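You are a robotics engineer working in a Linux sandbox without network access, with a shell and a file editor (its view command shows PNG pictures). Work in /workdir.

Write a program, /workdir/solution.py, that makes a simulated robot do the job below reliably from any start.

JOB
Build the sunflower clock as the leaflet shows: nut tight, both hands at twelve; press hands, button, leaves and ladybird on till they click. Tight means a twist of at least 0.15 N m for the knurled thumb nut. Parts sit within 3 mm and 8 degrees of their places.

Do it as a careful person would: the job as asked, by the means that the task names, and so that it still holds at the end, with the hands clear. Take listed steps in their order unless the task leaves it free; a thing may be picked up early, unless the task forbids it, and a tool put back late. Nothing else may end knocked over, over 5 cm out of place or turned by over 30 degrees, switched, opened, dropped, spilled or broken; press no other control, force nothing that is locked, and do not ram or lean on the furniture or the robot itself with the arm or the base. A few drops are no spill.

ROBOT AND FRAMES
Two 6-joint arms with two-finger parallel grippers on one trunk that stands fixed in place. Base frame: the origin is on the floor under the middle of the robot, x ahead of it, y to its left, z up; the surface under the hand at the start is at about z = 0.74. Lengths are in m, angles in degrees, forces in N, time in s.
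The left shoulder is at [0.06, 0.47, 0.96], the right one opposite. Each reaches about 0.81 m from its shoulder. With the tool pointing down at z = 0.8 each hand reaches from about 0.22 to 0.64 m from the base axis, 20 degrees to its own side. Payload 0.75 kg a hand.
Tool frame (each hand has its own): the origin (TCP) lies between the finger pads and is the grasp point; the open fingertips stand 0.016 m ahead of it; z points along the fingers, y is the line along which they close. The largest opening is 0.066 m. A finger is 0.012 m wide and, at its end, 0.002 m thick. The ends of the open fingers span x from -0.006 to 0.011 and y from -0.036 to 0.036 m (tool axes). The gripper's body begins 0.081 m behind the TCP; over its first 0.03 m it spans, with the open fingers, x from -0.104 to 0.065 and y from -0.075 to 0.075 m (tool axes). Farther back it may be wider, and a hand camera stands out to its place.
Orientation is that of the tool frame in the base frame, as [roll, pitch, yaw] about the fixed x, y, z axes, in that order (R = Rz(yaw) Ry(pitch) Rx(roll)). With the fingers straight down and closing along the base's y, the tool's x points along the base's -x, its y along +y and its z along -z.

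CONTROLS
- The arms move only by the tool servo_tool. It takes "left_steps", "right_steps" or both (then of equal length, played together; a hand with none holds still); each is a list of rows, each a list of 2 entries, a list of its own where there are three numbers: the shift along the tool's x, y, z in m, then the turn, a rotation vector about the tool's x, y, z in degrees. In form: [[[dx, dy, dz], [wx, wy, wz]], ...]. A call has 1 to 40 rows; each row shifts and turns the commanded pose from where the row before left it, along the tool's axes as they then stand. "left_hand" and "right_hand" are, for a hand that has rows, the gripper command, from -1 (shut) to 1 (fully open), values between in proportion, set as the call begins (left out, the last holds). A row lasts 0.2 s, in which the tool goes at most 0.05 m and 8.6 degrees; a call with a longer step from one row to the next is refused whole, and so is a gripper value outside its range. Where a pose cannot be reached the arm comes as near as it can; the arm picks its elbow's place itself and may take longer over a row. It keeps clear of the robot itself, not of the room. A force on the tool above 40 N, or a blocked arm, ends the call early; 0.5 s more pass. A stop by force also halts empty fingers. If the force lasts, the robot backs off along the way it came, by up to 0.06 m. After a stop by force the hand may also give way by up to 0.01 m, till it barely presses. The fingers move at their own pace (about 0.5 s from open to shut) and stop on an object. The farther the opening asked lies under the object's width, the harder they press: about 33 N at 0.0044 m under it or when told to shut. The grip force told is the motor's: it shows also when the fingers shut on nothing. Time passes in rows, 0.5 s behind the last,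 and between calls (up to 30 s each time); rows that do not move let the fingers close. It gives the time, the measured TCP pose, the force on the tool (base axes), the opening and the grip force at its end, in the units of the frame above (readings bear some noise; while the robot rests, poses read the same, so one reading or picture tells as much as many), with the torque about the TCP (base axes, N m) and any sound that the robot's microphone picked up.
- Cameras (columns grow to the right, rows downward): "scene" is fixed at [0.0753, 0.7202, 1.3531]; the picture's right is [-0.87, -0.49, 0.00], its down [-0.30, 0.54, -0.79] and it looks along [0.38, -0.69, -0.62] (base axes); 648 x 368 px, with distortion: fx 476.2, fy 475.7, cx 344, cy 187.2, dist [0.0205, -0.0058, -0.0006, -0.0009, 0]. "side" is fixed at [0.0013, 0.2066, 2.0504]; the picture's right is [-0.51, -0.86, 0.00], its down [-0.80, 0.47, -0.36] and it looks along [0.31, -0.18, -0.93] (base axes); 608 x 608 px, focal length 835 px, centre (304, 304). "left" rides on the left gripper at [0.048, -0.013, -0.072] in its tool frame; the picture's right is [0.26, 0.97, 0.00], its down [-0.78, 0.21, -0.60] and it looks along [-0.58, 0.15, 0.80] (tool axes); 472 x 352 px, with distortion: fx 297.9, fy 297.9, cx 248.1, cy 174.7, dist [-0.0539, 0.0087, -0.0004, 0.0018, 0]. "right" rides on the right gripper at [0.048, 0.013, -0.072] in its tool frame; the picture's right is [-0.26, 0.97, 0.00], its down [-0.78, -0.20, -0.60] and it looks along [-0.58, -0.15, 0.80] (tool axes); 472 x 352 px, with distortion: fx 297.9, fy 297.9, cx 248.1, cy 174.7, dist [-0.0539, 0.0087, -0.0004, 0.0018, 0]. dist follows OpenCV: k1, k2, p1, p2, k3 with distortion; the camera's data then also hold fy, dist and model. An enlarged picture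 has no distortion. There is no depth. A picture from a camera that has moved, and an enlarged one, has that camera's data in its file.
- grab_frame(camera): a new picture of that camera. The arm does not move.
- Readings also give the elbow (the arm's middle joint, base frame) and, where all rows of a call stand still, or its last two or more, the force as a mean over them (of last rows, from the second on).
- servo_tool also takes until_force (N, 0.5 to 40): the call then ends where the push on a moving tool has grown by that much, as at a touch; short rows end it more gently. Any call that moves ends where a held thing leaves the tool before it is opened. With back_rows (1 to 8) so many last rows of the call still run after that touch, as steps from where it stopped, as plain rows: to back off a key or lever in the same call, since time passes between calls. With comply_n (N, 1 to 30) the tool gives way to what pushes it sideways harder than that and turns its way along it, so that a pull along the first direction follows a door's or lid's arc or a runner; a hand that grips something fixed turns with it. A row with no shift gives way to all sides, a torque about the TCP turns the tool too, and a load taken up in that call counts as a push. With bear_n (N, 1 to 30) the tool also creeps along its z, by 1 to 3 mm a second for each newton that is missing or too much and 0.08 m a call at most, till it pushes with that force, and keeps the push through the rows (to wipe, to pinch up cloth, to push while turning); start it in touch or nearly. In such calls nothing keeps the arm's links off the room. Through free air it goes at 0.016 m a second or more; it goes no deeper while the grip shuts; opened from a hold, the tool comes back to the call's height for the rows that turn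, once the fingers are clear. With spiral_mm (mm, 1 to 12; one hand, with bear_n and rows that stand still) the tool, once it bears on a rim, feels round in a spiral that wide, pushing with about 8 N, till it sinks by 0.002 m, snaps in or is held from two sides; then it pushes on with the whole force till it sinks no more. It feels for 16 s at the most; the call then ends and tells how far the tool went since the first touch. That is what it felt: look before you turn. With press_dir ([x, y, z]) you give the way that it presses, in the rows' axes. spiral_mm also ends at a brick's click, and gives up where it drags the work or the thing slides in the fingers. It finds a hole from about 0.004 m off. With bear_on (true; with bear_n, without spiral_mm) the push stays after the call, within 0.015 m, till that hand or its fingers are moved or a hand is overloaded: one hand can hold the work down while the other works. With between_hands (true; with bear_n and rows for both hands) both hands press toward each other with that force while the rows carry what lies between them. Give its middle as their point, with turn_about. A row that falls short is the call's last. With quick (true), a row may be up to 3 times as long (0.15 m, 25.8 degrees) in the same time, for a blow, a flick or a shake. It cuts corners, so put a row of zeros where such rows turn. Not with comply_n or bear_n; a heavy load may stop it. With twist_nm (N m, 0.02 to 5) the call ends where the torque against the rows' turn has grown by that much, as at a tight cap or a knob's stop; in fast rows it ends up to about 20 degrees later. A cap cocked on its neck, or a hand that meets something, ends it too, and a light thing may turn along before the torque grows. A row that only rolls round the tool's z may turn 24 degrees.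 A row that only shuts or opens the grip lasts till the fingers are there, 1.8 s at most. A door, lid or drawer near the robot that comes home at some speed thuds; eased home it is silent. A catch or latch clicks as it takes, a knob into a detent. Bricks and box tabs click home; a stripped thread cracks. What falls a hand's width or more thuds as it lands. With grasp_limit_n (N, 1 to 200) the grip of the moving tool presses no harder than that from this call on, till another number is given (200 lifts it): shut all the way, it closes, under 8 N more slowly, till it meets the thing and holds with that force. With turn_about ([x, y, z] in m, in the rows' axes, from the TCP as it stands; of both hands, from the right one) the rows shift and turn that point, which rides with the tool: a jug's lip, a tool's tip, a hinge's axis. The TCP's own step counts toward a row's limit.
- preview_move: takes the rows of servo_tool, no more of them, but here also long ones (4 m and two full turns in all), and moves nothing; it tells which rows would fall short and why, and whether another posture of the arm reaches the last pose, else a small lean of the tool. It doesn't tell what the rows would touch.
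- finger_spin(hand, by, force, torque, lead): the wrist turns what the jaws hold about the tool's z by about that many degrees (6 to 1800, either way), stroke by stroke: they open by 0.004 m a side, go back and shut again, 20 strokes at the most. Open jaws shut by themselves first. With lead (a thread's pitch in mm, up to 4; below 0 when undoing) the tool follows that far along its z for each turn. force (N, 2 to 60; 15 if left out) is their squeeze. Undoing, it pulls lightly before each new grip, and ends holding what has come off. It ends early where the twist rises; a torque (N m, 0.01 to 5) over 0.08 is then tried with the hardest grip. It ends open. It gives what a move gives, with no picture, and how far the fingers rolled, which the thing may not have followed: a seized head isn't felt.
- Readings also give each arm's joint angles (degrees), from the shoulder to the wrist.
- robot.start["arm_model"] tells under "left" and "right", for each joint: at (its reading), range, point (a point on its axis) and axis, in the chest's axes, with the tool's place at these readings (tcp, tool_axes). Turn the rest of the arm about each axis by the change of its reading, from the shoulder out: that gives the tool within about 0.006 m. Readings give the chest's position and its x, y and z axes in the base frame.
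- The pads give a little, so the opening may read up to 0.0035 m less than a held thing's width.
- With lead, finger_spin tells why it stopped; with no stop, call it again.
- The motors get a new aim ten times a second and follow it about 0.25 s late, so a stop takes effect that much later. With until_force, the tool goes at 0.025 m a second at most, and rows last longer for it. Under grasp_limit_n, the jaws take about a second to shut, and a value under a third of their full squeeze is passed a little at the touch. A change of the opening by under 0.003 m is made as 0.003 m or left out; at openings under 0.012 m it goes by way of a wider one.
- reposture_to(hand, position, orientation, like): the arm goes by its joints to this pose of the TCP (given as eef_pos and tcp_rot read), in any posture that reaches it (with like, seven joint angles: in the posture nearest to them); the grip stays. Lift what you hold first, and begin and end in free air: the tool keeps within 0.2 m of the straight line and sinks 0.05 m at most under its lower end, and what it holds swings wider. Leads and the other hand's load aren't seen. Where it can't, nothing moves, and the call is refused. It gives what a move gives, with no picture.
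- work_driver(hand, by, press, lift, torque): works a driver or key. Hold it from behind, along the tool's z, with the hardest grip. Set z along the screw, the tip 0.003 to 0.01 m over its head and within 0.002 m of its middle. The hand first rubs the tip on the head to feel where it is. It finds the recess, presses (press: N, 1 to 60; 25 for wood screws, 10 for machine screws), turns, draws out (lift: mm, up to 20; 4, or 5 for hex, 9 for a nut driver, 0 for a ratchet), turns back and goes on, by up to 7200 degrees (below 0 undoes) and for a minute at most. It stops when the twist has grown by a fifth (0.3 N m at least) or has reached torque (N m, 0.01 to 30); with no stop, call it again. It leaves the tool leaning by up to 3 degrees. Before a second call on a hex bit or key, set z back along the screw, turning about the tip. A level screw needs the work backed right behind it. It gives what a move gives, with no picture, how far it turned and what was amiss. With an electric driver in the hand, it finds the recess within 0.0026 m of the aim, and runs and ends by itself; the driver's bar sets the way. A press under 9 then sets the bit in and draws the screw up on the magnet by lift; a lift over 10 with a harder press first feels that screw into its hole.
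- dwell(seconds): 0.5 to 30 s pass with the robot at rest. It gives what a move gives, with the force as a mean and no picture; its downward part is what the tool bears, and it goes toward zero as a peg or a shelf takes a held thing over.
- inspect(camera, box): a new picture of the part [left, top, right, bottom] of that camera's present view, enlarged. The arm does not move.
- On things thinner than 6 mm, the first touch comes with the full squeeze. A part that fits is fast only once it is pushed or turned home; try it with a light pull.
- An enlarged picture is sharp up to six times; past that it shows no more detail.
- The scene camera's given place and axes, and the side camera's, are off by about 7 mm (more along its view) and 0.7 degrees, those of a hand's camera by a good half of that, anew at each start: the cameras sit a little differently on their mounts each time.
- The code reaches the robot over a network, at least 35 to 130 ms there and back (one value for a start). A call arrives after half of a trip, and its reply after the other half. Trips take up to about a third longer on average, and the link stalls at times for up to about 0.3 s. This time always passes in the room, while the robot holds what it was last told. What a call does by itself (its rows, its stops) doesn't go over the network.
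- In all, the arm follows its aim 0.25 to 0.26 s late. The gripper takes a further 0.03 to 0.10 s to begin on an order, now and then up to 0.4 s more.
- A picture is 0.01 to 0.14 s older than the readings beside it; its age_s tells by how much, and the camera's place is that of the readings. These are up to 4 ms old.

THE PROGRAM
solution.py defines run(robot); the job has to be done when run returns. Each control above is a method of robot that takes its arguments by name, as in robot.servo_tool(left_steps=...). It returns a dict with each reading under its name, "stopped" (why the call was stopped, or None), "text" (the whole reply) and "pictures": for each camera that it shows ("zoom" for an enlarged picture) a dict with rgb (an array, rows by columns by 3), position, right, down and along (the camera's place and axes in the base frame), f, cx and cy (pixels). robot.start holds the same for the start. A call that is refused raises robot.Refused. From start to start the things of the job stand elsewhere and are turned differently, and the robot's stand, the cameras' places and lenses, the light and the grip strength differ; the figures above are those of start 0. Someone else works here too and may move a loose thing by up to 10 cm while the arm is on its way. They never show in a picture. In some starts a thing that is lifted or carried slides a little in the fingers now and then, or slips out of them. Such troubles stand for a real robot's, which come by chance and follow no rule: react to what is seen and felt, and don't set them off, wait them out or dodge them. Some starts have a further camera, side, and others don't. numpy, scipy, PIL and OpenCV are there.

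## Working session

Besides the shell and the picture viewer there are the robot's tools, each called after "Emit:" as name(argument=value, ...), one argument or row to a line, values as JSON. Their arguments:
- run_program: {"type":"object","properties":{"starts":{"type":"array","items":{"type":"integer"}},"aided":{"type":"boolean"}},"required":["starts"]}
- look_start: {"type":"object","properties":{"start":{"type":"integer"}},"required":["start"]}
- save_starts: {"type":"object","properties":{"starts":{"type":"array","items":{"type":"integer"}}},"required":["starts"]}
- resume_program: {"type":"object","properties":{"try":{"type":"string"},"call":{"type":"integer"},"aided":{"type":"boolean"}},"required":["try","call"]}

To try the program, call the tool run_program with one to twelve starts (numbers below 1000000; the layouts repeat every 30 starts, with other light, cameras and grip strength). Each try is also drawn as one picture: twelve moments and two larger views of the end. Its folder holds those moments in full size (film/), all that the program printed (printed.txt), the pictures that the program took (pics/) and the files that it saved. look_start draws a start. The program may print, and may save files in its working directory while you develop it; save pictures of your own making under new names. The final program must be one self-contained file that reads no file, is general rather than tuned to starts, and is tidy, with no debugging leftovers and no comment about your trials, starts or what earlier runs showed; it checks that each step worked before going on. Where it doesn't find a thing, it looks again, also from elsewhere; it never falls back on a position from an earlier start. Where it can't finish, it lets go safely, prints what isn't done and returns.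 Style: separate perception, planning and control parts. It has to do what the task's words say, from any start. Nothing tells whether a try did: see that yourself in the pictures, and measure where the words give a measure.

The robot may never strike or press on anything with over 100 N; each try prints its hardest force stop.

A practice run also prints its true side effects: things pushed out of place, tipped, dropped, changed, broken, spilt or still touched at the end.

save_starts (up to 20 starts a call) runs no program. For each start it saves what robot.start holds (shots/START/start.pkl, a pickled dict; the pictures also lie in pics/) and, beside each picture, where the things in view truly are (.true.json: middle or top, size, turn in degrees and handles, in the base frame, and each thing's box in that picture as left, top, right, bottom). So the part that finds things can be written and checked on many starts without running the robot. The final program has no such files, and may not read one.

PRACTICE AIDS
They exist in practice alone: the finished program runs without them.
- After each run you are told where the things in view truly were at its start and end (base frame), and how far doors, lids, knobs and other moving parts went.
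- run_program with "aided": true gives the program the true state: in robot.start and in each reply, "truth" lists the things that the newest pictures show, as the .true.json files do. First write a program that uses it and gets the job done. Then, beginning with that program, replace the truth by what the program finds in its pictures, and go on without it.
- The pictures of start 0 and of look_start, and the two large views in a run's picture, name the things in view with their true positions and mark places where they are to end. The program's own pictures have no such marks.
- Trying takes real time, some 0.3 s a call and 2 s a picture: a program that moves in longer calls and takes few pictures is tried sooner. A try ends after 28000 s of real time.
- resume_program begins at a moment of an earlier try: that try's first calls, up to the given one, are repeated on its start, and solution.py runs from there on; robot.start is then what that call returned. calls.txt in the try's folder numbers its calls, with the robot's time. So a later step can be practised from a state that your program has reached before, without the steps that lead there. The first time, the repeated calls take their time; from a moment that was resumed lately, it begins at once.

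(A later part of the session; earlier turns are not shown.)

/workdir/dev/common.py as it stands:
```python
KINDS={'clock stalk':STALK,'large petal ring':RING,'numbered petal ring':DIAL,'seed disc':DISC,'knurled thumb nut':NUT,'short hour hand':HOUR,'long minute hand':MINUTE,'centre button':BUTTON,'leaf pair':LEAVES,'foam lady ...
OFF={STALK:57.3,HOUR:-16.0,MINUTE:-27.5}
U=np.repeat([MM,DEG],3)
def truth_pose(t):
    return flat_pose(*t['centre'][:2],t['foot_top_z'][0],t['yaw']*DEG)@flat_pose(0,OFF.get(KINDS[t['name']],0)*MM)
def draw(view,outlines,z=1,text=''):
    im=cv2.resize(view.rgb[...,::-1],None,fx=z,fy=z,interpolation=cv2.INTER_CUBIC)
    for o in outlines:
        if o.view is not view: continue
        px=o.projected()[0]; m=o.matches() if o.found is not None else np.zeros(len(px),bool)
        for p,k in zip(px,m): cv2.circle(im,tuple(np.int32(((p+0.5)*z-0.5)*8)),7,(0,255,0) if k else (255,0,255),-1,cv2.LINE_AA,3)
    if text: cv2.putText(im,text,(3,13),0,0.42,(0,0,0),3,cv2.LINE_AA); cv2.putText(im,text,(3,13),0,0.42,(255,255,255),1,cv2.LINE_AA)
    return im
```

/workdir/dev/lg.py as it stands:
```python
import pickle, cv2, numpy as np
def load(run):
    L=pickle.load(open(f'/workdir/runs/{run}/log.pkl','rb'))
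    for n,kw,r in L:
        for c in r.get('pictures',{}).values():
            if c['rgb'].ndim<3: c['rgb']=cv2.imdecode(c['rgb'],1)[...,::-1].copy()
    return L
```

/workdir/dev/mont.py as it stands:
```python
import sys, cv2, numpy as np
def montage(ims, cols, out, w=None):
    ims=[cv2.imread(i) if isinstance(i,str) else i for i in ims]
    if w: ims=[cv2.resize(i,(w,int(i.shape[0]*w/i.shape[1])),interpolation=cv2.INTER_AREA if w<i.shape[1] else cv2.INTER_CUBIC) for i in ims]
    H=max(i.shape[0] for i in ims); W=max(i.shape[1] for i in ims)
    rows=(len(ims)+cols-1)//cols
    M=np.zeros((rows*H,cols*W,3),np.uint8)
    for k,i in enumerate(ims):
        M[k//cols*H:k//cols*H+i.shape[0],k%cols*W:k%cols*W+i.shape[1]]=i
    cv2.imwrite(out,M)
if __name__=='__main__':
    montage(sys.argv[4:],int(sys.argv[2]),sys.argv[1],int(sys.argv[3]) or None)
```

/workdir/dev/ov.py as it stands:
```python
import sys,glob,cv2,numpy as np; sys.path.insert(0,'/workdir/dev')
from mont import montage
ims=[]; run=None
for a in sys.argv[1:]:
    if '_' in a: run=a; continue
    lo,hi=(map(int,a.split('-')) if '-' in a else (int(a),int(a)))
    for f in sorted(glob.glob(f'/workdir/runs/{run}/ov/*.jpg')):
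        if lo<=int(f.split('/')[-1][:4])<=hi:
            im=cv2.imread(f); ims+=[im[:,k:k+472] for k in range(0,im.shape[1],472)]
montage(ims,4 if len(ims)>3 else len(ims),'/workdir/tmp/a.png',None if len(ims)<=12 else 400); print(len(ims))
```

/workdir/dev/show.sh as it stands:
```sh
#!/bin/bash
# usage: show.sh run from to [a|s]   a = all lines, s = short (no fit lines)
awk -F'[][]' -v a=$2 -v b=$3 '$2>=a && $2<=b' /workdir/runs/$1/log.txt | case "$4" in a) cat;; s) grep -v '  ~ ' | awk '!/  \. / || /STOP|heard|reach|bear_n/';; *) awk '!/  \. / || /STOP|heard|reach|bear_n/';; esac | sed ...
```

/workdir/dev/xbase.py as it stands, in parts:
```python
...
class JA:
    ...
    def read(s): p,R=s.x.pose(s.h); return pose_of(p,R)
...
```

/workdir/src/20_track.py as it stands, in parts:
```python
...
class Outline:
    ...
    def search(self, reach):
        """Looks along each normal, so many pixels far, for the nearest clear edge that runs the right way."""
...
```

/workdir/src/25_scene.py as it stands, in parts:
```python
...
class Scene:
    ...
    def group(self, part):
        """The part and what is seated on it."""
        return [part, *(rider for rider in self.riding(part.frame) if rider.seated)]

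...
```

```bash
cd /workdir; W=420 dev/show.sh 024_start19 719 735 a | head -40; W=420 dev/show.sh 024_start9 682 690 a | head; dev/show.sh 024_start19 620 655
```

```text
[719] ~ watch_minute+stalk 0.89 0.75 0.78 0.74 tries 2
[719] at [-6.5 -9.2 0.2 -0.4 3.3 2.] h 79.2 corr [-0.2 -2.4 -0.8 0. -0.3 0.3] [-2.1 -0.7 1.4 -0.4 0.1 -0.1]
[719] >> release
[720] . servo_ r 2 {'right_hand': -0.21} t 1028.50 F [-0.9, -2.3, -0.3] [-0.88, -1.66, 0.51] M [0.15, -0.03, 0.0] gap 25.90 right hand out of reach, approached as far as the arm can: row 1 (row 1: the arm can't take that pose from this posture; short by 0.0 m and 4.0 degrees)
[721] . servo_ r 3 t 1029.70 F [3.3, 5.7, -0.7] M [0.12, -0.11, 0.01] gap 25.90 
[723] ? FAILED watch_minute+stalk 0.26 0.79 0.65 0.76 tries 5
[723] ? FAILED watch_minute+stalk 0.34 0.82 tries 5
[723] ~ watch_minute+stalk 0.57 0.69 tries 5
[723] on post [0. 0.1 69.1] yaw -0.1 tilt 0.7
[723] >> take minute hand right tilt 0 cost 3.2
[724] . servo_ l 19 t 1040.90 F [0.5, 0.3, -2.0] M [-0.06, -0.15, 0.01] gap 65.50 
[725] . servo_ r 33 t 1048.10 F [-2.4, -4.8, 0.5] M [0.13, -0.04, -0.03] gap 25.90 
[725] !! setback take a move has ended early
[726] truth stalk [335. -45.29 740.] -179.00 tilt 0 mine [338.57 -38.51 740.01] -178.44
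[726] truth minute hand [-3.46 44.89 39.] 136.0 tilt 110 age 0 mine [0. 0.11 69.06] -0.1 0.7
[726] >> let_go left
[727] . servo_ l 2 {'left_hand': 1.0} t 1049.20 F [0.8, 0.2, -1.1] [0.93, 0.22, -1.35] M [0.02, -0.09, 0.01] gap 65.50 
[728] . servo_ l 1 t 1050.00 F [2.2, 0.7, 1.0] M [-0.04, 0.1, 0.01] gap 65.50 
[728] >> let_go right
[729] . servo_ r 2 {'right_hand': 0.09} t 1051.20 F [-2.6, -3.6, 0.5] [-2.63, -3.64, 0.31] M [0.02, 0.01, -0.01] gap 35.60 
[730] . servo_ r 1 t 1051.90 F [3.8, 5.6, -1.1] M [-0.1, 0.07, -0.01] gap 35.60 
[730] >> survey
[731] . servo_ l 2 {'left_hand': 1.0} t 1052.90 F [1.1, 0.3, 0.4] [1.5, 0.17, 0.41] M [-0.04, 0.08, -0.03] gap 65.50 
[732] . servo_ r 20 t 1057.50 F [3.6, -0.7, 0.4] M [-0.06, -0.13, 0.03] gap 35.60 
[733] . servo_ r 2 {'right_hand': 1.0} t 1058.70 F [3.5, -0.7, -0.1] [3.54, -0.28, 0.47] M [-0.02, -0.13, 0.02] gap 65.90 
[734] . servo_ l 9 t 1061.10 F [-3.8, 1.5, -1.5] M [0.02, -0.12, 0.0] gap 65.50 
[682] . servo_ r 15 t 878.90 F [0.4, 0.4, 2.1] M [-0.12, 0.08, 0.02] gap 16.80 
[682] >> set_down minute hand right tilt 0 cost 2.9
[683] . servo_ r 3 t 879.90 F [1.6, 0.2, 2.3] M [-0.13, 0.02, 0.04] gap 16.80 right hand out of reach, approached as far as the arm can: row 2 (row 2: the arm would meet the robot's body; short by 0.008 m and 0.0 degrees)
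[684] . servo_ r 2 {'right_hand': 0.09} t 881.00 F [0.4, 1.1, 1.9] [0.0, 0.39, 1.59] M [-0.08, 0.06, -0.02] gap 35.90 
[685] . servo_ r 2 t 882.00 F [-1.0, 0.0, -3.5] M [0.12, -0.07, -0.05] gap 35.90 
[686] . servo_ r 2 {'right_hand': 0.39} t 883.00 F [0.8, 0.6, -3.6] [0.32, 0.02, -3.15] M [0.08, -0.04, -0.02] gap 45.70 
[687] . servo_ r 3 t 884.20 F [0.2, -0.1, -2.8] M [0.1, -0.02, -0.01] gap 45.70 
[687] >> survey
[688] . servo_ l 15 t 887.80 F [0.9, 0.1, -2.9] M [-0.03, -0.13, 0.0] gap 65.60 
[689] . servo_ l 2 {'left_hand': 1.0} t 888.80 F [0.4, 0.2, -1.1] [0.29, -0.19, -2.44] M [-0.02, -0.15, 0.0] gap 65.60 
[621] ~ watch_hour+stalk 0.78 0.78 0.85 0.71 tries 1
[621] on post [-0.1 -0.3 69.3] yaw -0.5 tilt 0.6
[622] truth stalk [356.91 -11.05 740.] -168.00 tilt 0 mine [353.18 -12.45 739.99] -168.63
[622] truth hour hand [0.02 0.25 69.] -1.0 tilt 0 age 0 mine [-0.08 -0.26 69.26] -0.5 0.6
[622] >> step minute hand
[622] >> place_stalk minute hand
[622] >> take minute hand right tilt 0 cost 3.0
[626] ~ sight_minute 0.90 tries 1
[629] settled [0. 0.3 -2.7] 0.2
[630] ~ sight_minute 0.85 tries 1
[632] settled [0.3 -0.1 -0.8] 0.2
[633] ~ sight_minute 0.88 tries 1
[635] ~ sight_minute 0.90 tries 1
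[637] ~ sight_held_minute 0.88 tries 1
[637] hold [0.7 1.8 -0.2 0.6 -0.6 0.8] gap 16.2
[639] ~ sight_held_minute 0.80 tries 1
[639] hold [0.7 1.8 -0.3 0.7 -0.5 1.] gap 16.2
[640] ~ sight_stalk 0.84 tries 1
[640] >> post_observer
[643] ~ sight_stalk 0.74 tries 1
[645] ~ watch_minute+stalk 0.86 0.85 0.64 0.81 tries 1
[645] at [3.7 3. 25.3 0.4 -0.2 0.8] h 104.3 corr [0.6 -0.7 -0.4 0.1 0.1 0.2] [-1.5 0.8 1.6 -0.6 0.1 -0.3]
[648] settled [-0.2 -0.3 -1.2] 0.6
[655] felt
```

```bash
cd /workdir; cat dev/tr.py | head -40; python3 dev/tr.py 024_start19 minute 636 705; dev/show.sh 024_start19 645 667 a
```

```text
# usage: tr.py run kindword from to  -> truth and estimate at each record
exec(open('/workdir/dev/nw.py').read())
run,word,lo,hi=sys.argv[1],sys.argv[2],int(sys.argv[3]),int(sys.argv[4]); last=None
for f in recs(run):
    n=int(os.path.basename(f)[:4])
    if lo<=n<=hi:
        name,scene,a,k,r,truth=record(f); T={KINDS[m]:t for m,t in truth.items() if m in KINDS}
        kind=next(q for q in KIT if word in q.name); t=T[kind]; key=(tuple(t['centre']),t['tilt'],t['yaw'])
        if key!=last or len(sys.argv)>5: print(n,name,'truth',truth_pose(t)[:3,3]/MM,t['yaw'],'tilt',t['tilt'],'at',t['call'],'mine',scene.parts[kind].pose[:3,3]/MM,round(yaw_of(scene.parts[kind].pose)/DEG))
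        last=key
637 sight_held truth [ 293.5  -165.15  771.  ] -18.0 tilt 0 at 637 mine [ 291.17 -164.77  770.13] -18
639 sight_held truth [352.75 -15.01 846.  ] -169.0 tilt 0 at 639 mine [349.53 -14.82 844.8 ] -169
643 sight truth [352.75 -15.01 844.  ] -169.0 tilt 0 at 643 mine [351.   -15.09 844.49] -168
656 watch truth [357.22  -9.92 833.  ] -170.0 tilt 1 at 657 mine [353.76  -9.12 833.6 ] -170
665 watch truth [359.22  -7.92 833.  ] -170.0 tilt 1 at 666 mine [356.11  -6.44 833.69] -170
677 watch truth [357.22 -11.92 833.  ] -170.0 tilt 1 at 678 mine [353.65  -9.95 833.41] -170
686 watch truth [359.22  -9.92 833.  ] -170.0 tilt 1 at 687 mine [355.86  -8.1  833.77] -170
697 watch truth [355.22 -15.92 825.  ] -170.0 tilt 2 at 698 mine [352.12 -13.31 827.54] -170
700 watch truth [354.22 -16.92 818.  ] -170.0 tilt 3 at 701 mine [353.34 -10.05 818.93] -170
703 watch truth [350.17 -24.77 818.  ] -172.0 tilt 1 at 704 mine [348.59 -18.9  819.14] -172
[645] ~ watch_minute+stalk 0.86 0.85 0.64 0.81 tries 1
[645] at [3.7 3. 25.3 0.4 -0.2 0.8] h 104.3 corr [0.6 -0.7 -0.4 0.1 0.1 0.2] [-1.5 0.8 1.6 -0.6 0.1 -0.3]
[646] . servo_ r 2 t 828.50 F [-1.8, -4.0, 0.9] M [-0.1, 0.0, -0.04] gap 16.60 
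[647] . servo_ r 9 t 830.90 F [3.4, 5.5, -2.4] M [0.11, -0.03, -0.01] gap 16.90 
[648] . servo_ r 1 t 831.70 F [0.3, 0.9, 0.2] M [-0.07, 0.15, -0.03] gap 16.90 
[648] settled [-0.2 -0.3 -1.2] 0.6
[649] . servo_ r 8 t 833.90 F [-0.8, -1.5, 8.1] M [-0.06, 0.11, 0.01] gap 16.90 
[650] . servo_ r 16 t 837.60 F [1.0, 2.1, 9.2] M [-0.14, 0.12, 0.01] gap 16.90 
[651] . servo_ r 16 t 841.40 F [-0.3, -1.6, 11.0] M [0.2, 0.05, -0.02] gap 16.90 
[652] . servo_ r 16 t 845.20 F [-1.1, -2.2, 6.7] M [0.19, -0.01, -0.04] gap 16.90 
[653] . servo_ r 16 t 849.00 F [3.2, 3.5, 12.4] M [-0.11, 0.14, -0.03] gap 16.90 
[654] . servo_ r 16 t 853.00 F [-2.8, -4.1, 7.6] M [0.13, 0.0, -0.02] gap 16.90 
[655] . servo_ r 16 t 856.80 F [-1.7, -2.6, 7.7] M [0.08, -0.11, 0.0] gap 16.90 
[655] felt
[657] ~ watch_minute+stalk 0.81 0.82 0.76 0.76 tries 1
[657] at [-3.1 -2.1 14.8 0.8 0.7 -0.6] h 93.8 corr [1.4 -0.5 -0.5 0.1 -0. 0.2] [-1.4 0.9 1.1 -0.6 0.1 -0.3]
[658] . servo_ r 2 t 858.40 F [-5.1, -7.5, 9.9] M [0.03, 0.01, 0.03] gap 16.90 
[659] . servo_ r 24 t 863.70 F [-0.9, -0.1, 9.2] M [-0.17, 0.15, -0.03] gap 16.90 
[660] . servo_ r 20 t 868.30 F [0.1, -1.0, 11.1] M [0.09, -0.05, 0.0] gap 16.90 
[661] . servo_ r 24 t 873.70 F [1.0, 0.8, 8.9] M [-0.07, 0.12, -0.02] gap 16.90 
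[662] . servo_ r 24 t 879.10 F [1.1, 2.7, 11.0] M [-0.17, 0.11, 0.0] gap 16.90 
[663] . servo_ r 20 t 883.70 F [-1.9, -2.1, 11.1] M [0.1, 0.02, 0.0] gap 16.90 
[664] . servo_ r 24 t 889.10 F [-1.9, -4.1, 9.0] M [0.08, -0.07, 0.0] gap 16.90 
[664] felt
[666] ~ watch_minute+stalk 0.87 0.82 0.74 0.69 tries 1
[666] at [-5.2 -4.3 14.8 1. 1. -0.5] h 93.8 corr [1.7 -0.8 -0.5 0.1 -0. 0.2] [-1. 0.9 0.8 -0.6 0.2 -0.3]
[667] . servo_ r 3 t 890.80 F [4.8, 8.0, -1.4] M [-0.01, -0.08, 0.0] gap 16.90 
```

```bash
cd /workdir; python3 dev/tr.py 024_start19 stalk 600 725; python3 dev/tr.py 024_start19 hour 600 725;  python3 dev/ov.py 024_start19 645 657 666 678
```

```text
602 watch truth [351.89 -16.83 740.  ] -167.0 tilt 0 at 603 mine [349.67 -14.47 739.98] -167
607 watch truth [351.91 -19.05 740.  ] -168.0 tilt 0 at 608 mine [349.32 -15.67 739.98] -167
613 watch truth [356.91 -10.05 740.  ] -168.0 tilt 0 at 614 mine [349.01 -18.25 739.97] -168
615 sight truth [357.91 -10.05 740.  ] -168.0 tilt 0 at 615 mine [351.01 -15.29 739.98] -168
620 watch truth [356.91 -11.05 740.  ] -168.0 tilt 0 at 621 mine [352.79 -13.24 739.98] -168
626 sight truth [355.93 -11.25 740.  ] -169.0 tilt 0 at 626 mine [353.18 -12.45 739.99] -169
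656 watch truth [353.95 -12.43 740.  ] -170.0 tilt 0 at 657 mine [353.2  -11.31 740.01] -170
665 watch truth [354.95 -13.43 740.  ] -170.0 tilt 0 at 666 mine [352.77 -11.47 740.  ] -170
677 watch truth [353.95 -14.43 740.  ] -170.0 tilt 0 at 678 mine [352.6  -11.91 740.  ] -170
686 watch truth [353.95 -16.43 740.  ] -170.0 tilt 0 at 687 mine [352.36 -12.54 739.99] -170
697 watch truth [347.97 -24.74 740.  ] -172.0 tilt 0 at 698 mine [352.08 -13.72 739.99] -170
700 watch truth [347.97 -26.74 740.  ] -172.0 tilt 0 at 701 mine [349.85 -17.86 739.99] -171
703 watch truth [343.99 -33.99 740.  ] -174.0 tilt 0 at 704 mine [348.29 -21.16 739.99] -172
706 watch truth [339.   -41.16 740.  ] -176.0 tilt 0 at 707 mine [345.76 -26.05 740.  ] -173
709 watch truth [336.   -47.22 740.  ] -177.0 tilt 0 at 710 mine [342.66 -31.95 739.99] -174
712 watch truth [340.   -41.27 740.  ] -178.0 tilt 0 at 713 mine [339.52 -38.32 739.99] -176
715 watch truth [343.   -38.27 740.  ] -178.0 tilt 0 at 716 mine [339.03 -39.45 740.  ] -177
718 watch truth [344.   -36.27 740.  ] -178.0 tilt 0 at 719 mine [339.43 -38.7  740.  ] -178
722 watch truth [335.   -44.29 740.  ] -179.0 tilt 0 at 723 mine [340.15 -37.45 740.  ] -178
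602 watch truth [351.13 -17.48 822.  ] -166.0 tilt 1 at 603 mine [349.25 -14.98 823.03] -167
607 watch truth [351.4  -19.41 811.  ] -167.0 tilt 1 at 608 mine [349.91 -16.2  812.09] -167
610 watch truth [351.67 -18.35 810.  ] -168.0 tilt 0 at 611 mine [350.08 -14.67 810.56] -168
613 watch truth [357.67 -10.35 808.  ] -168.0 tilt 2 at 614 mine [355.93  -7.15 809.28] -168
620 watch truth [356.95 -11.29 809.  ] -169.0 tilt 0 at 621 mine [353.11 -12.75 808.97] -169
626 sight truth [354.95 -11.29 809.  ] -169.0 tilt 0 at 626 mine [353.4  -11.8  809.24] -169
656 watch truth [355.22 -12.24 809.  ] -170.0 tilt 0 at 657 mine [353.33 -11.04 809.08] -170
665 watch truth [355.22 -13.24 809.  ] -170.0 tilt 0 at 666 mine [352.91 -11.26 809.1 ] -170
677 watch truth [354.22 -14.24 809.  ] -170.0 tilt 0 at 678 mine [352.74 -11.71 809.13] -170
686 watch truth [354.22 -16.24 809.  ] -170.0 tilt 0 at 687 mine [352.5  -12.32 809.11] -170
697 watch truth [348.77 -25.16 809.  ] -172.0 tilt 0 at 698 mine [352.24 -13.69 809.11] -170
700 watch truth [347.77 -26.16 809.  ] -172.0 tilt 0 at 701 mine [349.76 -18.15 809.08] -172
703 watch truth [344.33 -34.09 809.  ] -174.0 tilt 0 at 704 mine [348.36 -21.26 809.06] -172
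706 watch truth [339.88 -41.04 809.  ] -176.0 tilt 0 at 707 mine [345.72 -26.29 809.06] -174
709 watch truth [336.16 -48.02 809.  ] -177.0 tilt 0 at 710 mine [342.55 -32.3  809.04] -175
712 watch truth [340.44 -42.01 809.  ] -178.0 tilt 0 at 713 mine [339.31 -38.72 809.05] -177
715 watch truth [342.44 -38.01 809.  ] -178.0 tilt 0 at 716 mine [339.29 -39.22 809.07] -178
718 watch truth [344.44 -36.01 809.  ] -178.0 tilt 0 at 719 mine [339.88 -38.28 809.06] -179
722 watch truth [335.72 -44.   809.  ] -179.0 tilt 0 at 723 mine [340.66 -36.99 809.05] -179
8
```

View /workdir/tmp/a.png

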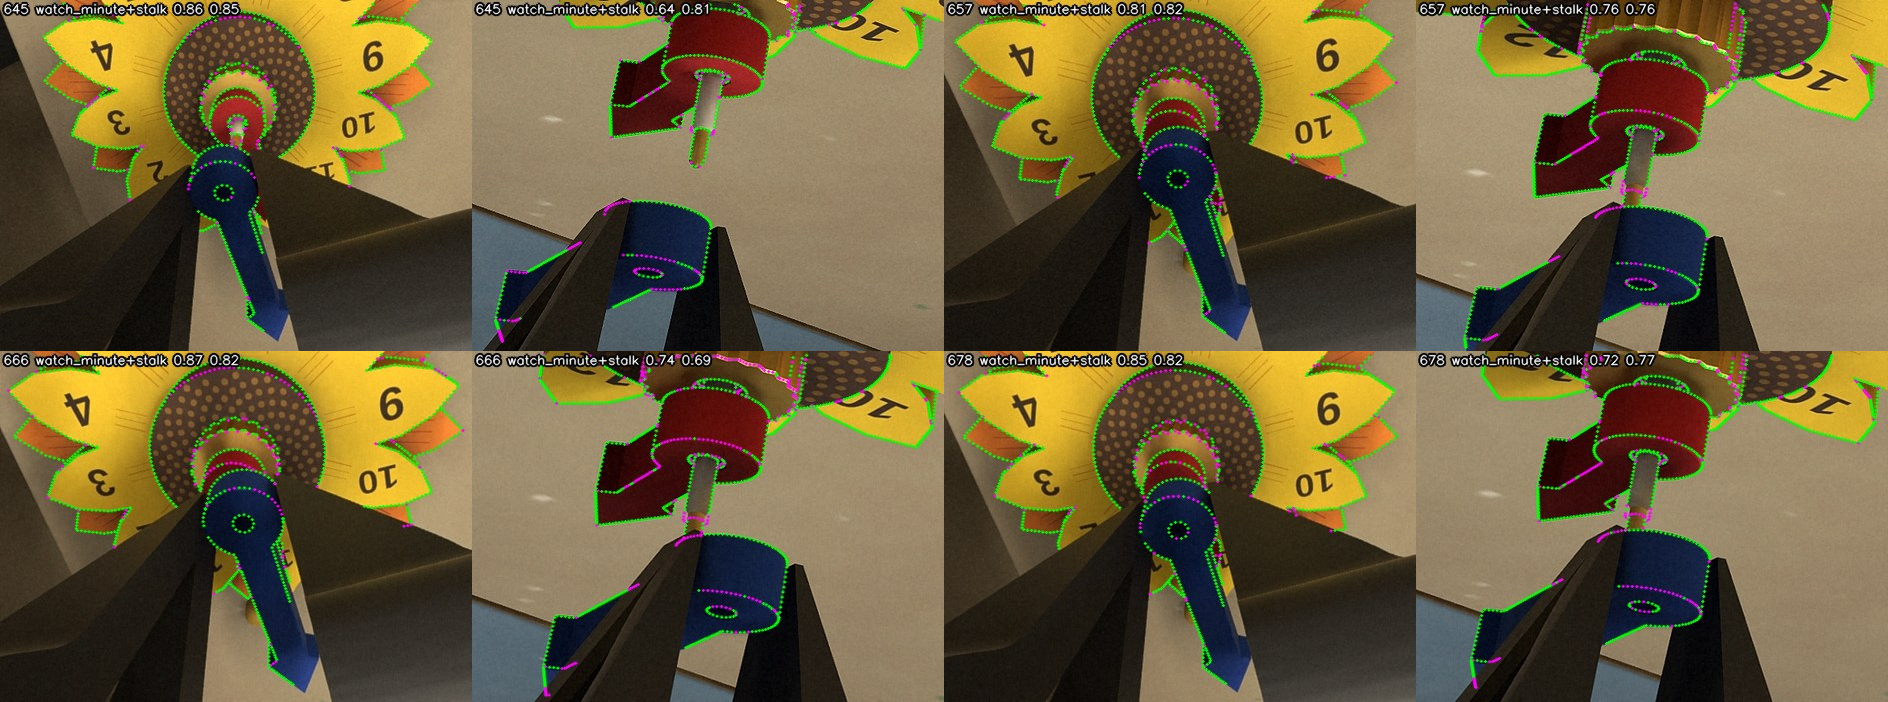

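```bash
cd /workdir; cat > tmp/s1.py <<'E'
import sys,re,glob
for run in sys.argv[1:]:
    out=[];cur='';seq=''
    for l in open(f'/workdir/runs/{run}/log.txt'):
        m=re.match(r'\[(\d+)\]\s*(.*)',l)
        if not m: continue
        n,t=m.groups()
        if t.startswith('>> step'): out.append('\n  '+t[8:14]+f'@{n}:'); seq=''
        if t.startswith('>> post_observer'): seq=''; pend=0
        if t.startswith('. servo') : pend=locals().get('pend',0)+1
        if t.startswith('settled'): seq+='a'; pend=0
        if t.startswith('felt'): seq+=f'F{pend-1}'; pend=0
        if t.startswith('at ['):
            v=[float(x) for x in re.search(r'\[(.*?)\]',t).group(1).split()]
            if 'F' in seq[-3:]: seq+=f'({v[0]:.0f},{v[1]:.0f})'
            else: seq+='.'
            pend=0
        if t.startswith('gate'): out.append(t.split()[1]+'='+seq); seq=''
        if t.startswith('!!'): out.append('!!')
    print(run,*out)
E
python3 tmp/s1.py 024_start{0,2,5,9,12,15,19,26} | grep '='; head -c 1500 runs/024_start19/calls.txt
```

```text
  large @214: 94=.a.a. 44=a.a.F1(1,-0)aF1(0,-1) 
  number@363: 94=.a.a. 44=a.a. 
  seed d@407: 94=.a.a. 78=a.a. 64=a. 
  thumb @465: 94=.a.a. 78=a. 64=a.a. 
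  hour h@637: 94=.a.a. 88=. 78=a. 
  minute@705: 94=.a.aF6(-1,-6) 88=a. !! 
  minute@867: 94=.a.a. 88=. 
  button@917: 94=.a.a. 
  leaves@975: 31=.a.a. 
  ladybi@1019: 31=.a.a.
  large @99: 94=.a.a. 44=a.a.F1(0,-0) 
  number@190: 94=.a.a. 44=a.a. 
  seed d@238: 94=.a.a. 78=a.a. 64=a. 
  thumb @676: 94=.a.a. 78=a. 64=a. 
  hour h@917: 94=.a.a. 88=. 78=a. 
  minute@1008: 94=.a.a. 88= 
  button@1086: 94=.a.a. 
  leaves@1129: 31=.a.a. 
  ladybi@1193: 31=.a.a.
  large @107: 94=.a.a. 44=a.a. 
  number@199: 94=.a.a. 44=a.a.F1(0,-0) 
  seed d@270: 94=.a.a. 78=a.a. 64=a. 
  thumb @354: 94=.a.a. 78=a. 64=a. 
  hour h@592: 94=.a.a. 88=. 78=a. 
  minute@678: 94=.a.aF1(0,0) 88= 
  button@746: 94=.a.aF1(-0,-0) 
  leaves@807: 31=.a.a. 
  ladybi@851: 31=.a.a. 31=. !! !! !!
  large @101: 94=.a.a. 44=a.a. 
  number@226: 94=.a.a. 44=a.a. 
  seed d@285: 94=.a.a. 78=a. 64=a. 
  thumb @346: 94=.a.a. 78=a. 64=a. 
  hour h@519: 94=.a.a. 88=. 78=a. 
  minute@569: 94=.a.aF2(-3,-10) 88=a. !! !! !! !!
  large @159: 94=.a.a. 44=a.aF1(-1,-0) 
  number@268: 94=.a.a. 44=a.a.F1(0,0) 
  seed d@332: 94=.a.a. 78=a. 64=a. 
  thumb @395: 94=.a.a. 78=a.a. 64=a.a. 
  hour h@635: 94=.a.a. 88=. 78=a. 
  large @106: 94=.a.a. 44=a.a.F1(2,-5)aF2(-1,-3)F1(2,-3)aF1(1,-2)F1(-3,-4) !! !! !! !!
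  large @122: 94=.a.a. 44=a.a. 
  number@243: 94=.a.a. 44=a.a.F2(-1,7)aF1(-0,1) 
  seed d@322: 94=.a.a. 78=a.a. 64=a. 
  thumb @386: 94=.a.a. 78=a. 64=a. 
  hour h@552: 94=.a.a. 88=. 78=a. 
  minute@622: 94=.aF6(-3,-2)F6(-5,-4)aF6(-3,-2)F6(-6,-5)aF6(-8,-8) 88=. !! 
  minute@860: 94=. 88= 94=. 88= !! 
  large @119: 94=.a.a. 44=a.a. 
  number@308: 94=.a.a. 44=a.aF1(1,4)F1(-2,5)aF2(-3,-1)F1(-0,0) 
  seed d@397: 94=.a.a. 78=a. 64=a. 
  thumb @454: 94=.a.a. 78=a. 64=a. 
  hour h@636: 94=.a.a. 88= 78=a. 
  minute@695: 94=.aF5(-4,-9) 88=a. !! 
  minute@1056: 94=.a.a. 88=. 
1 1.0 s servo_tool
2 1.1 s inspect
3 2.3 s servo_tool
4 2.4 s inspect
5 3.4 s servo_tool
6 3.4 s inspect
7 4.7 s servo_tool
8 4.8 s inspect
9 8.4 s servo_tool
10 9.6 s servo_tool
11 12.9 s servo_tool
12 14.1 s servo_tool
13 16.5 s servo_tool
14 16.6 s inspect
15 17.3 s inspect
16 17.7 s inspect
17 18.1 s inspect
18 18.3 s inspect
19 18.5 s inspect
20 18.7 s inspect
21 18.9 s inspect
22 19.1 s inspect
23 19.3 s inspect
24 19.4 s inspect
25 21.5 s servo_tool
26 21.6 s inspect
27 21.8 s inspect
28 22.4 s inspect
29 22.8 s inspect
30 23.0 s inspect
31 23.2 s inspect
32 23.4 s inspect
33 23.6 s inspect
34 23.9 s inspect
35 24.0 s inspect
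36 24.2 s inspect
37 24.5 s inspect
38 24.6 s inspect
39 26.7 s servo_tool
40 26.8 s inspect
41 27.1 s inspect
42 27.6 s inspect
43 28.4 s inspect
44 29.0 s inspect
45 29.2 s inspect
46 29.4 s inspect
47 29.6 s inspect
48 29.8 s inspect
49 30.0 s inspect
50 30.2 s inspect
51 30.3 s inspect
52 30.5 s inspect
53 30.7 s inspect
54 30.9 s inspect
55 32.7 s servo_tool
56 32.8 s inspect
57 33.0 s inspect
58 33.8 s inspect
59 34.4 s inspect
60 34.6 s inspect
61 34.8 s inspect
62 35.0 s inspect
63 35.2 s inspect
64 35.4 s inspect
65 35.6 s inspect
66 35.8 s inspect
67 35.9 s inspect
68 39.9 s servo_tool
69 40.0 s inspect
70 40.3 s inspect
71 41.0 s inspect
72 41.7 s inspect
73 42.7 s inspect
74 43.0 s inspect
75 43.2 s inspect
76 43.4 s inspect
77 43.6 s inspect
78 43.9 s inspect
79 44.0 s inspect
80 47.6 s servo_tool
81 47.6 s inspect
82 47.9 s inspect
8
```

```bash
cd /workdir; W=130 dev/show.sh 024_start15 160 275 s | sed 's/ corr.*//' | head -70; python3 dev/tr.py 024_start15 large 200 275
```

```text
[162] >> take large petal ring left tilt 0 cost 0.0
[166] settled [1.4 -0.4 0.6] 0.4
[171] settled [-0.5 0.6 -0.7] 0.4
[176] hold [-2.4 -1.6 0.1 -0.6 0.6 -0.1] gap 51.5
[178] hold [-2.5 -1.7 0. -0.7 0.6 -0.] gap 51.5
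[179] >> post_observer
[184] at [0.9 -2.2 89. -0.5 -1. -0.4] h 111.0
[186] settled [0.1 -0.1 -1.9] 0.4
[188] at [-0.7 0.8 76.5 -0.1 -0.3 0.2] h 98.5
[188] settled [0.6 -0. 1.1] 0.4
[191] at [0.1 -2.3 64.5 -1.5 -0.4 0.1] h 86.5
[191] gate 94 end
[193] settled [0.1 -0.3 -1.5] 0.4
[195] at [-0.4 1.6 26.6 -0.5 0.3 -0.2] h 48.6
[207] settled [-1.2 2.6 0.] 0.7
[210] at [1. -5. 21.3 -2. 1.7 -0.1] h 43.3
[212] felt
[214] ? FAILED watch_large+stalk 0.25 0.52 0.27 0.58 tries 7
[214] ? FAILED watch_large+stalk 0.26 0.43 tries 7
[215] ? FAILED sight_stalk 0.35 tries 3
[217] at [1.5 -5.2 23.3 -8. 10. -0.2] h 45.3
[221] settled [0.3 0.3 -1.2] 0.2
[224] felt
[226] ? FAILED watch_large+stalk 0.36 0.44 0.25 0.52 tries 7
[226] ? FAILED watch_large+stalk 0.37 0.50 tries 7
[226] ? FAILED watch_large+stalk 0.57 0.44 tries 7
[230] at [-0.8 -3.1 24.6 -5. 7.2 -0.9] h 46.6
[232] felt
[234] ? FAILED watch_large+stalk 0.36 0.30 0.40 0.22 tries 7
[234] ? FAILED watch_large+stalk 0.36 0.36 tries 7
[234] ? FAILED watch_large+stalk 0.63 0.31 tries 7
[235] ? FAILED sight_stalk 0.44 tries 3
[238] ? FAILED watch_large+stalk 0.80 0.48 0.78 0.26 tries 7
[239] at [2. -3.1 21.1 -9. 12.3 -1.1] h 43.1
[241] settled [0.3 0.3 -0.9] 0.4
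[243] felt
[245] ? FAILED watch_large+stalk 0.28 0.15 0.84 0.48 tries 7
[245] ? FAILED watch_large+stalk 0.40 0.49 tries 7
[246] ? FAILED sight_stalk 0.19 tries 3
[248] ? FAILED watch_large+stalk 0.75 0.20 0.82 0.48 tries 7
[248] ? FAILED watch_large+stalk 0.77 0.23 tries 7
[249] ? FAILED sight_stalk 0.47 tries 3
[249] at [1. -2. 20.6 -3.2 3.4 -0.3] h 42.6
[251] felt
[253] ? FAILED watch_large+stalk 0.28 0.12 0.43 0.54 tries 7
[253] ? FAILED watch_large+stalk 0.27 0.37 tries 7
[254] ? FAILED sight_stalk 0.35 tries 3
[256] ? FAILED watch_large+stalk 0.74 0.20 0.82 0.51 tries 7
[256] ? FAILED watch_large+stalk 0.67 0.26 tries 7
[257] ? FAILED sight_stalk 0.35 tries 3
[257] at [-2.6 -3.7 18. -5.4 6.5 -0.5] h 40.0
[257] gate 44 end
[257] >> lower
[260] ? FAILED watch_large+stalk 0.21 0.25 0.20 0.27 tries 7
[260] ? FAILED watch_large+stalk 0.18 0.43 tries 7
[260] ? FAILED watch_large+stalk 0.38 0.33 tries 7
[261] ? FAILED sight_stalk 0.40 tries 3
[264] ? FAILED watch_large+stalk 0.41 0.33 0.33 0.51 tries 7
[264] ? FAILED watch_large+stalk 0.42 0.49 tries 7
[264] ? FAILED watch_large+stalk 0.33 0.51 tries 7
[265] ? FAILED sight_stalk 0.45 tries 3
[266] at [3.5 4.8 5. 0.4 -0.3 0.] h 27.0
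[266] >> release
[270] ? FAILED watch_large+stalk 0.38 0.22 0.14 0.18 tries 5
[270] ? FAILED watch_large+stalk 0.84 0.14 tries 5
[270] ? FAILED watch_large+stalk 0.12 0.21 tries 5
[270] on post [3.4 5.4 27.2] yaw 0.3 tilt 0.7
[271] ? FAILED sight_stalk 0.35 tries 3
[271] !! setback release the large petal ring is not on its post
[272] truth stalk [318.89 11.17 740.] -167.00 tilt 0 mine [318.37 9.41 740.] -164.29
209 watch truth [318.   4. 780.] -167.0 tilt 2 at 210 mine [316.86   5.26 780.64] -167
213 watch truth [315.   8. 762.] -168.0 tilt 12 at 214 mine [315.11  10.04 774.36] -167
215 sight truth [315.   7. 762.] -168.0 tilt 12 at 215 mine [316.52  10.84 778.68] -167
225 watch truth [318.   7. 772.] -167.0 tilt 8 at 226 mine [318.     6.05 777.09] -167
233 watch truth [316.   8. 758.] -168.0 tilt 14 at 234 mine [315.65  10.13 777.99] -167
235 sight truth [316.   8. 758.] -168.0 tilt 14 at 235 mine [315.77  10.3  778.18] -167
244 watch truth [318.   8. 776.] -166.0 tilt 5 at 245 mine [318.44   9.27 776.48] -165
246 sight truth [318.   8. 776.] -166.0 tilt 5 at 246 mine [318.9   10.6  782.12] -166
247 watch truth [318.   9. 776.] -166.0 tilt 5 at 248 mine [319.03  11.03 781.84] -166
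252 watch truth [317.  10. 767.] -166.0 tilt 8 at 253 mine [316.8   11.05 776.75] -166
259 watch truth [316.   5. 762.] -164.0 tilt 11 at 260 mine [317.6    5.5  767.33] -164
261 sight truth [315.   4. 762.] -164.0 tilt 11 at 261 mine [317.81   5.61 767.6 ] -164
265 sight truth [315.   3. 762.] -164.0 tilt 11 at 265 mine [316.79   4.34 767.45] -164
266 sight truth [314.   3. 762.] -164.0 tilt 11 at 266 mine [316.35   3.81 767.04] -164
269 watch truth [313.   2. 749.] -166.0 tilt 17 at 270 mine [318.37   9.41 762.  ] -164
```

```bash
cd /workdir; cat dev/nw.py | head -50; cat > tmp/m1.py <<'E'
exec(open('/workdir/dev/nw.py').read())
run,lo,hi=sys.argv[1],int(sys.argv[2]),int(sys.argv[3])
for m in pickle.load(open(f'/workdir/runs/{run}/moves.pkl','rb')):
    if lo<=m['call']<=hi:
        d=lambda v: np.degrees(v).round(2)
        print(m['call'],m['side'][0],'want',d(m['path'][-1]-m['before']),'cmd',d(m['command']-m['c0']),'got',d(m['after']-m['before']))
E
python3 tmp/m1.py 024_start15 192 211; dev/show.sh 024_start15 195 210 a | cut -c1-100
```

```text
import sys,json,pickle,glob; sys.path.insert(0,'/workdir/dev')
from lg import *; from mont import montage
for f in sorted(glob.glob('/workdir/src/*.py')): exec(compile(open(f).read(),f,'exec'))
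exec(open('/workdir/dev/common.py').read())
np.set_printoptions(precision=2,suppress=True,linewidth=200)
def layout(s):
    T={}
    for f in glob.glob(f'/workdir/shots/{s%30}/pics/*.true.json'):
        d=json.load(open(f))
        for t in (d if isinstance(d,list) else d.get('things',d)): T[t['name']]=t
    return T
def undist(c):
    K=np.array([[c['f'],0,c['cx']-0.5],[0,c.get('fy',c['f']),c['cy']-0.5],[0,0,1]]); K2=K.copy(); K2[1,1]=c['f']
    d=dict(c); d['rgb']=cv2.undistort(c['rgb'],K,np.array(c['dist']),None,K2); return d
class Fake:
    Refused=KeyError
    def __init__(s,n): s.start=pickle.load(open(f'/workdir/shots/{n}/start.pkl','rb'))
exec(open('/workdir/dev/hook.py').read())
import os
Dev.log=sys.stdout; OVS=[]
def _overlay(fit,label): OVS.append(_picture(fit,label))
class Replay:
    Refused=KeyError
    def __init__(s,shots): s.shots=[dict(p,rgb=cv2.imdecode(p['rgb'],1)) for p in shots]; s.k=0
    def inspect(s,**kw): s.k+=1; return {'pictures':{'zoom':s.shots[s.k-1]}}
def record(path):
    name,state,shots,truth=pickle.load(open(path,'rb')); r=Replay(shots); scene,a,k=loads(state,r)
    return name,scene,a,k,r,truth
def replay(path):
    name,scene,a,k,r,truth=record(path); return getattr(scene,name)(*a,**k),scene,a
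def recs(run,pat='*'): return sorted(glob.glob(f'/workdir/runs/{run}/rec/{pat}.pkl'))
class Cropper:
    """Answers inspect from one recorded full picture."""
    def __init__(s): s.shot=None
    def inspect(s,camera,box):
        p=dict(s.shot); H,W=p['rgb'].shape[:2]; l,t,r,b=box; z=min(W/(r-l),H/(b-t))
        p['rgb']=cv2.warpAffine(p['rgb'],np.array([[z,0,(0.5-l)*z-0.5],[0,z,(0.5-t)*z-0.5]]),(int((r-l)*z),int((b-t)*z)),flags=cv2.INTER_CUBIC)
        p.update(f=p['f']*z,cx=(p['cx']-l)*z,cy=(p['cy']-t)*z); return {'pictures':{'zoom':p}}
192 l want [ 0.07  1.86  3.56 -0.13 -6.98 -0.1 ] cmd [ 0.24  2.09  3.94 -0.37 -7.16 -0.12] got [ 0.23  2.74  2.55 -0.38 -6.56  0.04]
193 l want [ 0.   -0.34  0.    0.    0.    0.  ] cmd [-0.07 -1.53 -1.05  0.03  0.58  0.23] got [-0.06 -0.4   0.46  0.   -0.06 -0.06]
196 l want [0.   0.   0.   0.05 0.18 0.  ] cmd [-0.08  0.66  0.62  0.24  0.4  -0.1 ] got [ 0.02 -0.07  0.34  0.08  0.05 -0.01]
197 l want [ 0.    0.    0.   -0.07 -0.3   0.  ] cmd [ 0.02 -0.07  0.34 -0.35 -1.12 -0.01] got [ 0.    0.03  0.49 -0.12 -0.8  -0.05]
198 l want [ 0.   -0.23  0.    0.    0.    0.  ] cmd [ 0.   -1.    0.49  0.12  0.07 -0.05] got [ 0.04  0.07 -0.31 -0.06  0.36  0.16]
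199 l want [ 0.    0.    0.   -0.   -0.21  0.  ] cmd [ 0.04  0.98 -0.31 -0.07 -0.17  0.16] got [-0.07 -0.1   0.29  0.06 -0.31 -0.09]
200 l want [ 0.    0.    0.    0.12 -0.25  0.  ] cmd [-0.07 -0.1   0.29  0.34 -0.29 -0.09] got [ 0.05 -0.08  0.43  0.12 -0.61  0.02]
201 l want [ 0.   -0.35  0.    0.    0.    0.  ] cmd [ 0.05 -1.28  0.43 -0.15  0.09  0.02] got [ 0.   -0.45 -0.02  0.1   0.44 -0.03]
202 l want [ 0.    0.    0.   -0.24 -0.21  0.  ] cmd [ 0.    0.78 -0.02 -0.29 -0.03 -0.03] got [-0.04 -0.03  0.24  0.02 -0.44 -0.04]
203 l want [ 0.    0.    0.   -0.16 -0.11  0.  ] cmd [-0.04 -0.03  0.24 -0.04 -0.22 -0.04] got [ 0.02 -0.01  0.73 -0.02 -0.49  0.02]
204 l want [ 0.   -0.36  0.    0.    0.    0.  ] cmd [ 0.02 -1.2   0.73  0.26  0.    0.02] got [ 0.   -0.6   0.27 -0.02  0.56  0.01]
205 l want [-0.18  0.77 -1.34  0.28  0.14 -0.11] cmd [-0.32  2.25 -1.57  0.45  0.89 -0.27] got [-0.19  0.56 -1.3   0.05  0.83 -0.21]
206 l want [0.   0.24 0.   0.   0.   0.  ] cmd [ 0.14  0.14  0.52 -0.33  0.22  0.1 ] got [-0.05  0.13  0.09  0.2   0.25 -0.12]
207 l want [ 0.    0.    0.    0.22 -1.03  0.  ] cmd [-0.05 -0.89  0.09  0.65 -0.93 -0.12] got [ 0.01  0.03 -0.02  0.21 -0.31  0.14]
208 l want [0.   0.98 0.   0.   0.   0.  ] cmd [ 0.01  1.85 -0.02 -0.23  0.58  0.14] got [-0.01  0.19  0.92  0.2  -0.65 -0.19]
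211 l want [0.   0.58 0.   0.   0.   0.  ] cmd [-0.03 -0.28  1.05  0.2  -0.76 -0.21] got [ 0.02  0.12  0.58 -0.05 -0.52 -0.07]
[195] ~ watch_large+stalk 0.81 0.70 0.83 0.54 tries 6
[195] at [-0.4 1.6 26.6 -0.5 0.3 -0.2] h 48.6 corr [1.4 -0.9 -1.9 0.1 0.1 0.3] [-0.7 -0.2 0.9 -0. -0
[196] . servo_ l 1 t 190.30 F [3.1, -5.3, -1.0] M [-0.1, -0.08, 0.0] gap 51.50 
[197] . servo_ l 1 t 191.10 F [3.2, -5.7, -1.1] M [0.05, 0.07, -0.01] gap 51.50 
[198] . servo_ l 4 t 192.40 F [2.4, -7.5, -2.5] M [0.13, 0.0, -0.01] gap 51.50 
[199] . servo_ l 1 t 193.20 F [-0.2, 1.3, -1.4] M [-0.05, 0.07, -0.01] gap 51.50 
[200] . servo_ l 1 t 194.00 F [1.7, -6.4, -1.6] M [0.14, 0.0, -0.01] gap 51.50 
[201] . servo_ l 5 t 195.60 F [3.2, -8.6, -2.1] M [-0.01, -0.05, -0.04] gap 51.50 
[202] . servo_ l 1 t 196.30 F [1.6, -6.0, -1.5] M [0.11, 0.09, 0.0] gap 51.50 
[203] . servo_ l 1 t 197.10 F [2.5, -7.0, -1.9] M [0.07, 0.09, 0.02] gap 51.50 
[204] . servo_ l 4 t 198.50 F [1.8, -5.3, -2.4] M [-0.15, -0.01, 0.02] gap 51.50 
[205] . servo_ l 2 t 199.50 F [-2.4, 6.2, 0.8] M [-0.05, -0.1, -0.03] gap 51.50 
[206] . servo_ l 3 t 200.70 F [0.1, 0.6, 1.4] M [-0.07, 0.02, 0.01] gap 51.50 
[207] . servo_ l 1 t 201.40 F [-0.5, 1.1, 0.3] M [0.1, -0.04, -0.03] gap 51.50 
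[207] settled [-1.2 2.6 0.] 0.7
[208] . servo_ l 9 t 203.80 F [0.4, -0.9, 2.9] M [0.12, 0.0, -0.02] gap 51.50 
[210] ~ watch_large+stalk 0.82 0.67 0.82 0.57 tries 6
[210] at [1. -5. 21.3 -2. 1.7 -0.1] h 43.3 corr [1.7 -0.8 -2.1 0.2 -0. 0.4] [-1. -0.4 0.7 0. -0.2 -0
```

```bash
cd /workdir; W=330 dev/show.sh 024_start9 690 690 a | head -3; python3 tmp/m1.py 024_start9 682 690; python3 tmp/m1.py 024_start19 720 725;  W=130 dev/show.sh 024_start12 690 790 s | sed 's/ corr.*//' | head -50
```

```text
[690] . servo_ r 36 t 896.60 F [2.2, -0.5, -2.0] M [-0.02, -0.12, -0.01] gap 45.70 
[690] !! setback survey a move has ended early
682 r want [  0.95 -16.2   45.47   1.11 -30.98   3.94] cmd [  1.21 -15.76  45.04   1.32 -31.1    3.7 ] got [  1.01 -16.16  45.29   0.86 -31.36   4.03]
683 r want [-0.06  3.65  0.24  0.6  -3.36 -0.49] cmd [-0.11  0.21 -0.46 -0.3  -1.11  0.13] got [ 0.02  1.21  0.04  0.03 -1.25 -0.1 ]
685 r want [ 0.   -7.18 -1.02 -0.64  8.19  0.78] cmd [-0.03 -8.   -1.35 -0.19  8.38  0.09] got [-0.13 -6.55 -0.69 -0.39  7.95  0.49]
687 r want [ 0.   -7.83 -3.52 -0.54 11.33  0.75] cmd [-0.16 -7.6  -3.47 -0.53 11.33  0.67] got [-0.34 -7.78 -3.43 -0.4  11.5   0.14]
688 l want [-51.11 -15.51 -21.21 -17.45  61.78  35.07] cmd [-51.74 -15.2  -21.26 -17.45  61.69  34.77] got [-50.59 -17.01 -20.58 -17.54  61.65  35.43]
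690 r want [ -66.1   -27.17   -2.74   -3.62   46.04 -142.91] cmd [ -66.6   -27.14   -2.7    -3.56   46.12 -143.8 ] got [ -76.2   -16.19   -3.94    5.32   46.59 -155.64]
721 r want [-0.01 -2.45 -1.76 -0.04  4.21  0.09] cmd [-0.01 -3.54 -2.04 -0.2   4.41  0.35] got [ 0.02 -2.41  4.48 -0.   -2.93  0.21]
724 l want [-64.58 -15.85 -21.08  -1.64  66.32  -6.01] cmd [-65.01 -16.31 -21.66  -2.    66.6   -6.69] got [-64.09 -16.32 -20.87  -2.12  66.22  -6.06]
725 r want [   1.45    0.59  -13.79   -1.89   20.25 -175.13] cmd [   1.42    2.79   -8.09   -1.81   13.62 -175.84] got [   1.39    0.29   -5.69   -2.07   12.92 -174.67]
[693] ? FAILED watch_hour+stalk 0.10 0.09 0.78 0.73 tries 6
[693] ? FAILED watch_hour+stalk 0.14 0.27 tries 6
[693] on post [0. 0.4 69.2] yaw -0.1 tilt 0.1
[694] truth stalk [301.93 10.75 743.] -169.00 tilt 1 mine [304.6 14.56 740.01] -167.60
[694] truth hour hand [-0.71 0.24 71.] 1.0 tilt 1 age 0 mine [0.01 0.38 69.22] -0.1 0.1
[694] >> step minute hand
[694] >> place_stalk minute hand
[694] >> take minute hand right tilt 0 cost 3.2
[698] ? FAILED sight_minute 0.18 tries 3
[699] ? FAILED sight_minute 0.19 tries 3
[699] !! setback take the minute hand is not where it was
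[700] truth stalk [259.03 -29.74 740.] 172.00 tilt 3 mine [304.6 14.56 740.01] -167.60
[700] >> let_go left
[702] >> let_go right
[704] >> survey
[777] !! setback survey the stalk is not to be seen
[778] found stal 0.00/1759 minu 0.64/3 butt 0.88/1 leav 0.85/2 lady 0.99/4 offsets [1.2 0.1 0.2 -1.7 -1.3 -1.3] [-0.8 -0. 0.5 0.7 
[778] >> let_go left
[780] >> let_go right
[782] >> survey
```

```bash
cd /workdir; W=130 dev/show.sh 024_start5 880 955 s | sed 's/ corr.*//' | head -60
```

```text
[883] at [-1.1 -0. 22.7 -0.2 -1.6 0.] h 44.7
[884] settled [-1.3 -0.4 -0.9] 0.4
[886] at [-1.3 0.2 13.6 0. -0.4 0.3] h 35.6
[896] settled [-0.2 -0.5 -0.2] 0.9
[899] at [0.4 0. 2.4 0.6 -1.4 -1.2] h 24.4
[899] gate 31 end
[899] >> lower
[900] . servo_ l 15 {'bear_n': 20, 'press_dir': [0.03326301891499326, 0.05607951894676319, 0.9978720655110855]} t 1089.80 F [-3.9,
[902] at [0.4 -0. 1.2 0.2 -0.8 -1.3] h 23.2
[903] . servo_ l 15 {'bear_n': 26, 'press_dir': [0.03980646082842752, 0.049190567015662975, 0.997995858605131]} t 1094.80 F [-5.0,
[905] at [0.4 -0. 1.2 -0.1 -0.1 -1.1] h 23.2
[906] . servo_ l 15 {'bear_n': 30, 'press_dir': [0.04680340201125834, 0.045025569715916765, 0.9978888413204796]} t 1100.00 F [-6.6
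[908] at [0.4 -0. 1.2 -0.3 0.5 -1.] h 23.2
[908] >> release
[912] on post [-0.3 -143.9 23.2] yaw -90.8 tilt 1.6
[912] >> take ladybird left tilt 0 cost 3.4
[917] on post [-0.2 -144.3 23.8] yaw -90.8 tilt 1.3
[921] settled [-0.4 0.5 -4.8] 0.2
[923] on post [-0.3 -144.1 24.4] yaw -90.8 tilt 4.4
[928] settled [0. -0.8 -0.9] 1.0
[930] on post [-0.3 -144.1 23.7] yaw -90.8 tilt 2.8
[933] on post [-0. -144.1 24.2] yaw -90.8 tilt 1.5
[933] >> post_observer
[938] at [0. -0. 1.9 1.2 -1. 44.] h 23.9
[938] gate 31 end
[938] >> lower
[939] . servo_ l 24 t 1145.30 F [2.6, -3.9, 1.0] M [0.12, 0.05, 0.09] gap 21.70 heard: snap
[941] ? FAILED watch_ladybird+stalk 0.85 0.03 0.61 0.07 tries 3
[941] ? FAILED watch_ladybird+stalk 0.85 0.10 tries 3
[941] ? FAILED watch_ladybird+stalk 0.82 0.09 tries 3
[942] ? FAILED sight_stalk 0.15 tries 3
[943] ? FAILED sight_stalk 0.09 tries 3
[945] ? FAILED watch_ladybird+stalk 0.71 0.03 0.82 0.10 tries 3
[945] ? FAILED watch_ladybird+stalk 0.83 0.10 tries 3
[945] ? FAILED watch_ladybird+stalk 0.79 0.10 tries 3
[946] ? FAILED sight_stalk 0.09 tries 3
[947] ? FAILED sight_stalk 0.11 tries 3
[947] at [-0.2 1.2 0.6 -0.3 0.1 -0.1] h 22.6
[947] >> release
[951] ? FAILED watch_ladybird+stalk 0.93 0.05 0.73 0.06 tries 4
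[951] ? FAILED watch_ladybird+stalk 0.92 0.04 tries 4
[951] ? FAILED watch_ladybird+stalk 0.82 0.10 tries 4
[951] on post [1.4 -145.6 22.8] yaw -135.2 tilt 0.1
[952] ? FAILED sight_stalk 0.15 tries 3
[952] !! setback release the ladybird is not on its post
[953] truth stalk [259.25 -14.8 740.] 163.00 tilt 0 mine [313.68 -23.71 740.] -175.27
[953] truth ladybird [0.36 -143.98 22.] -72.0 tilt 0 age 0 mine [0. 0. -1000.] 0.0 0.0
[953] >> let_go left
[955] >> let_go right
```

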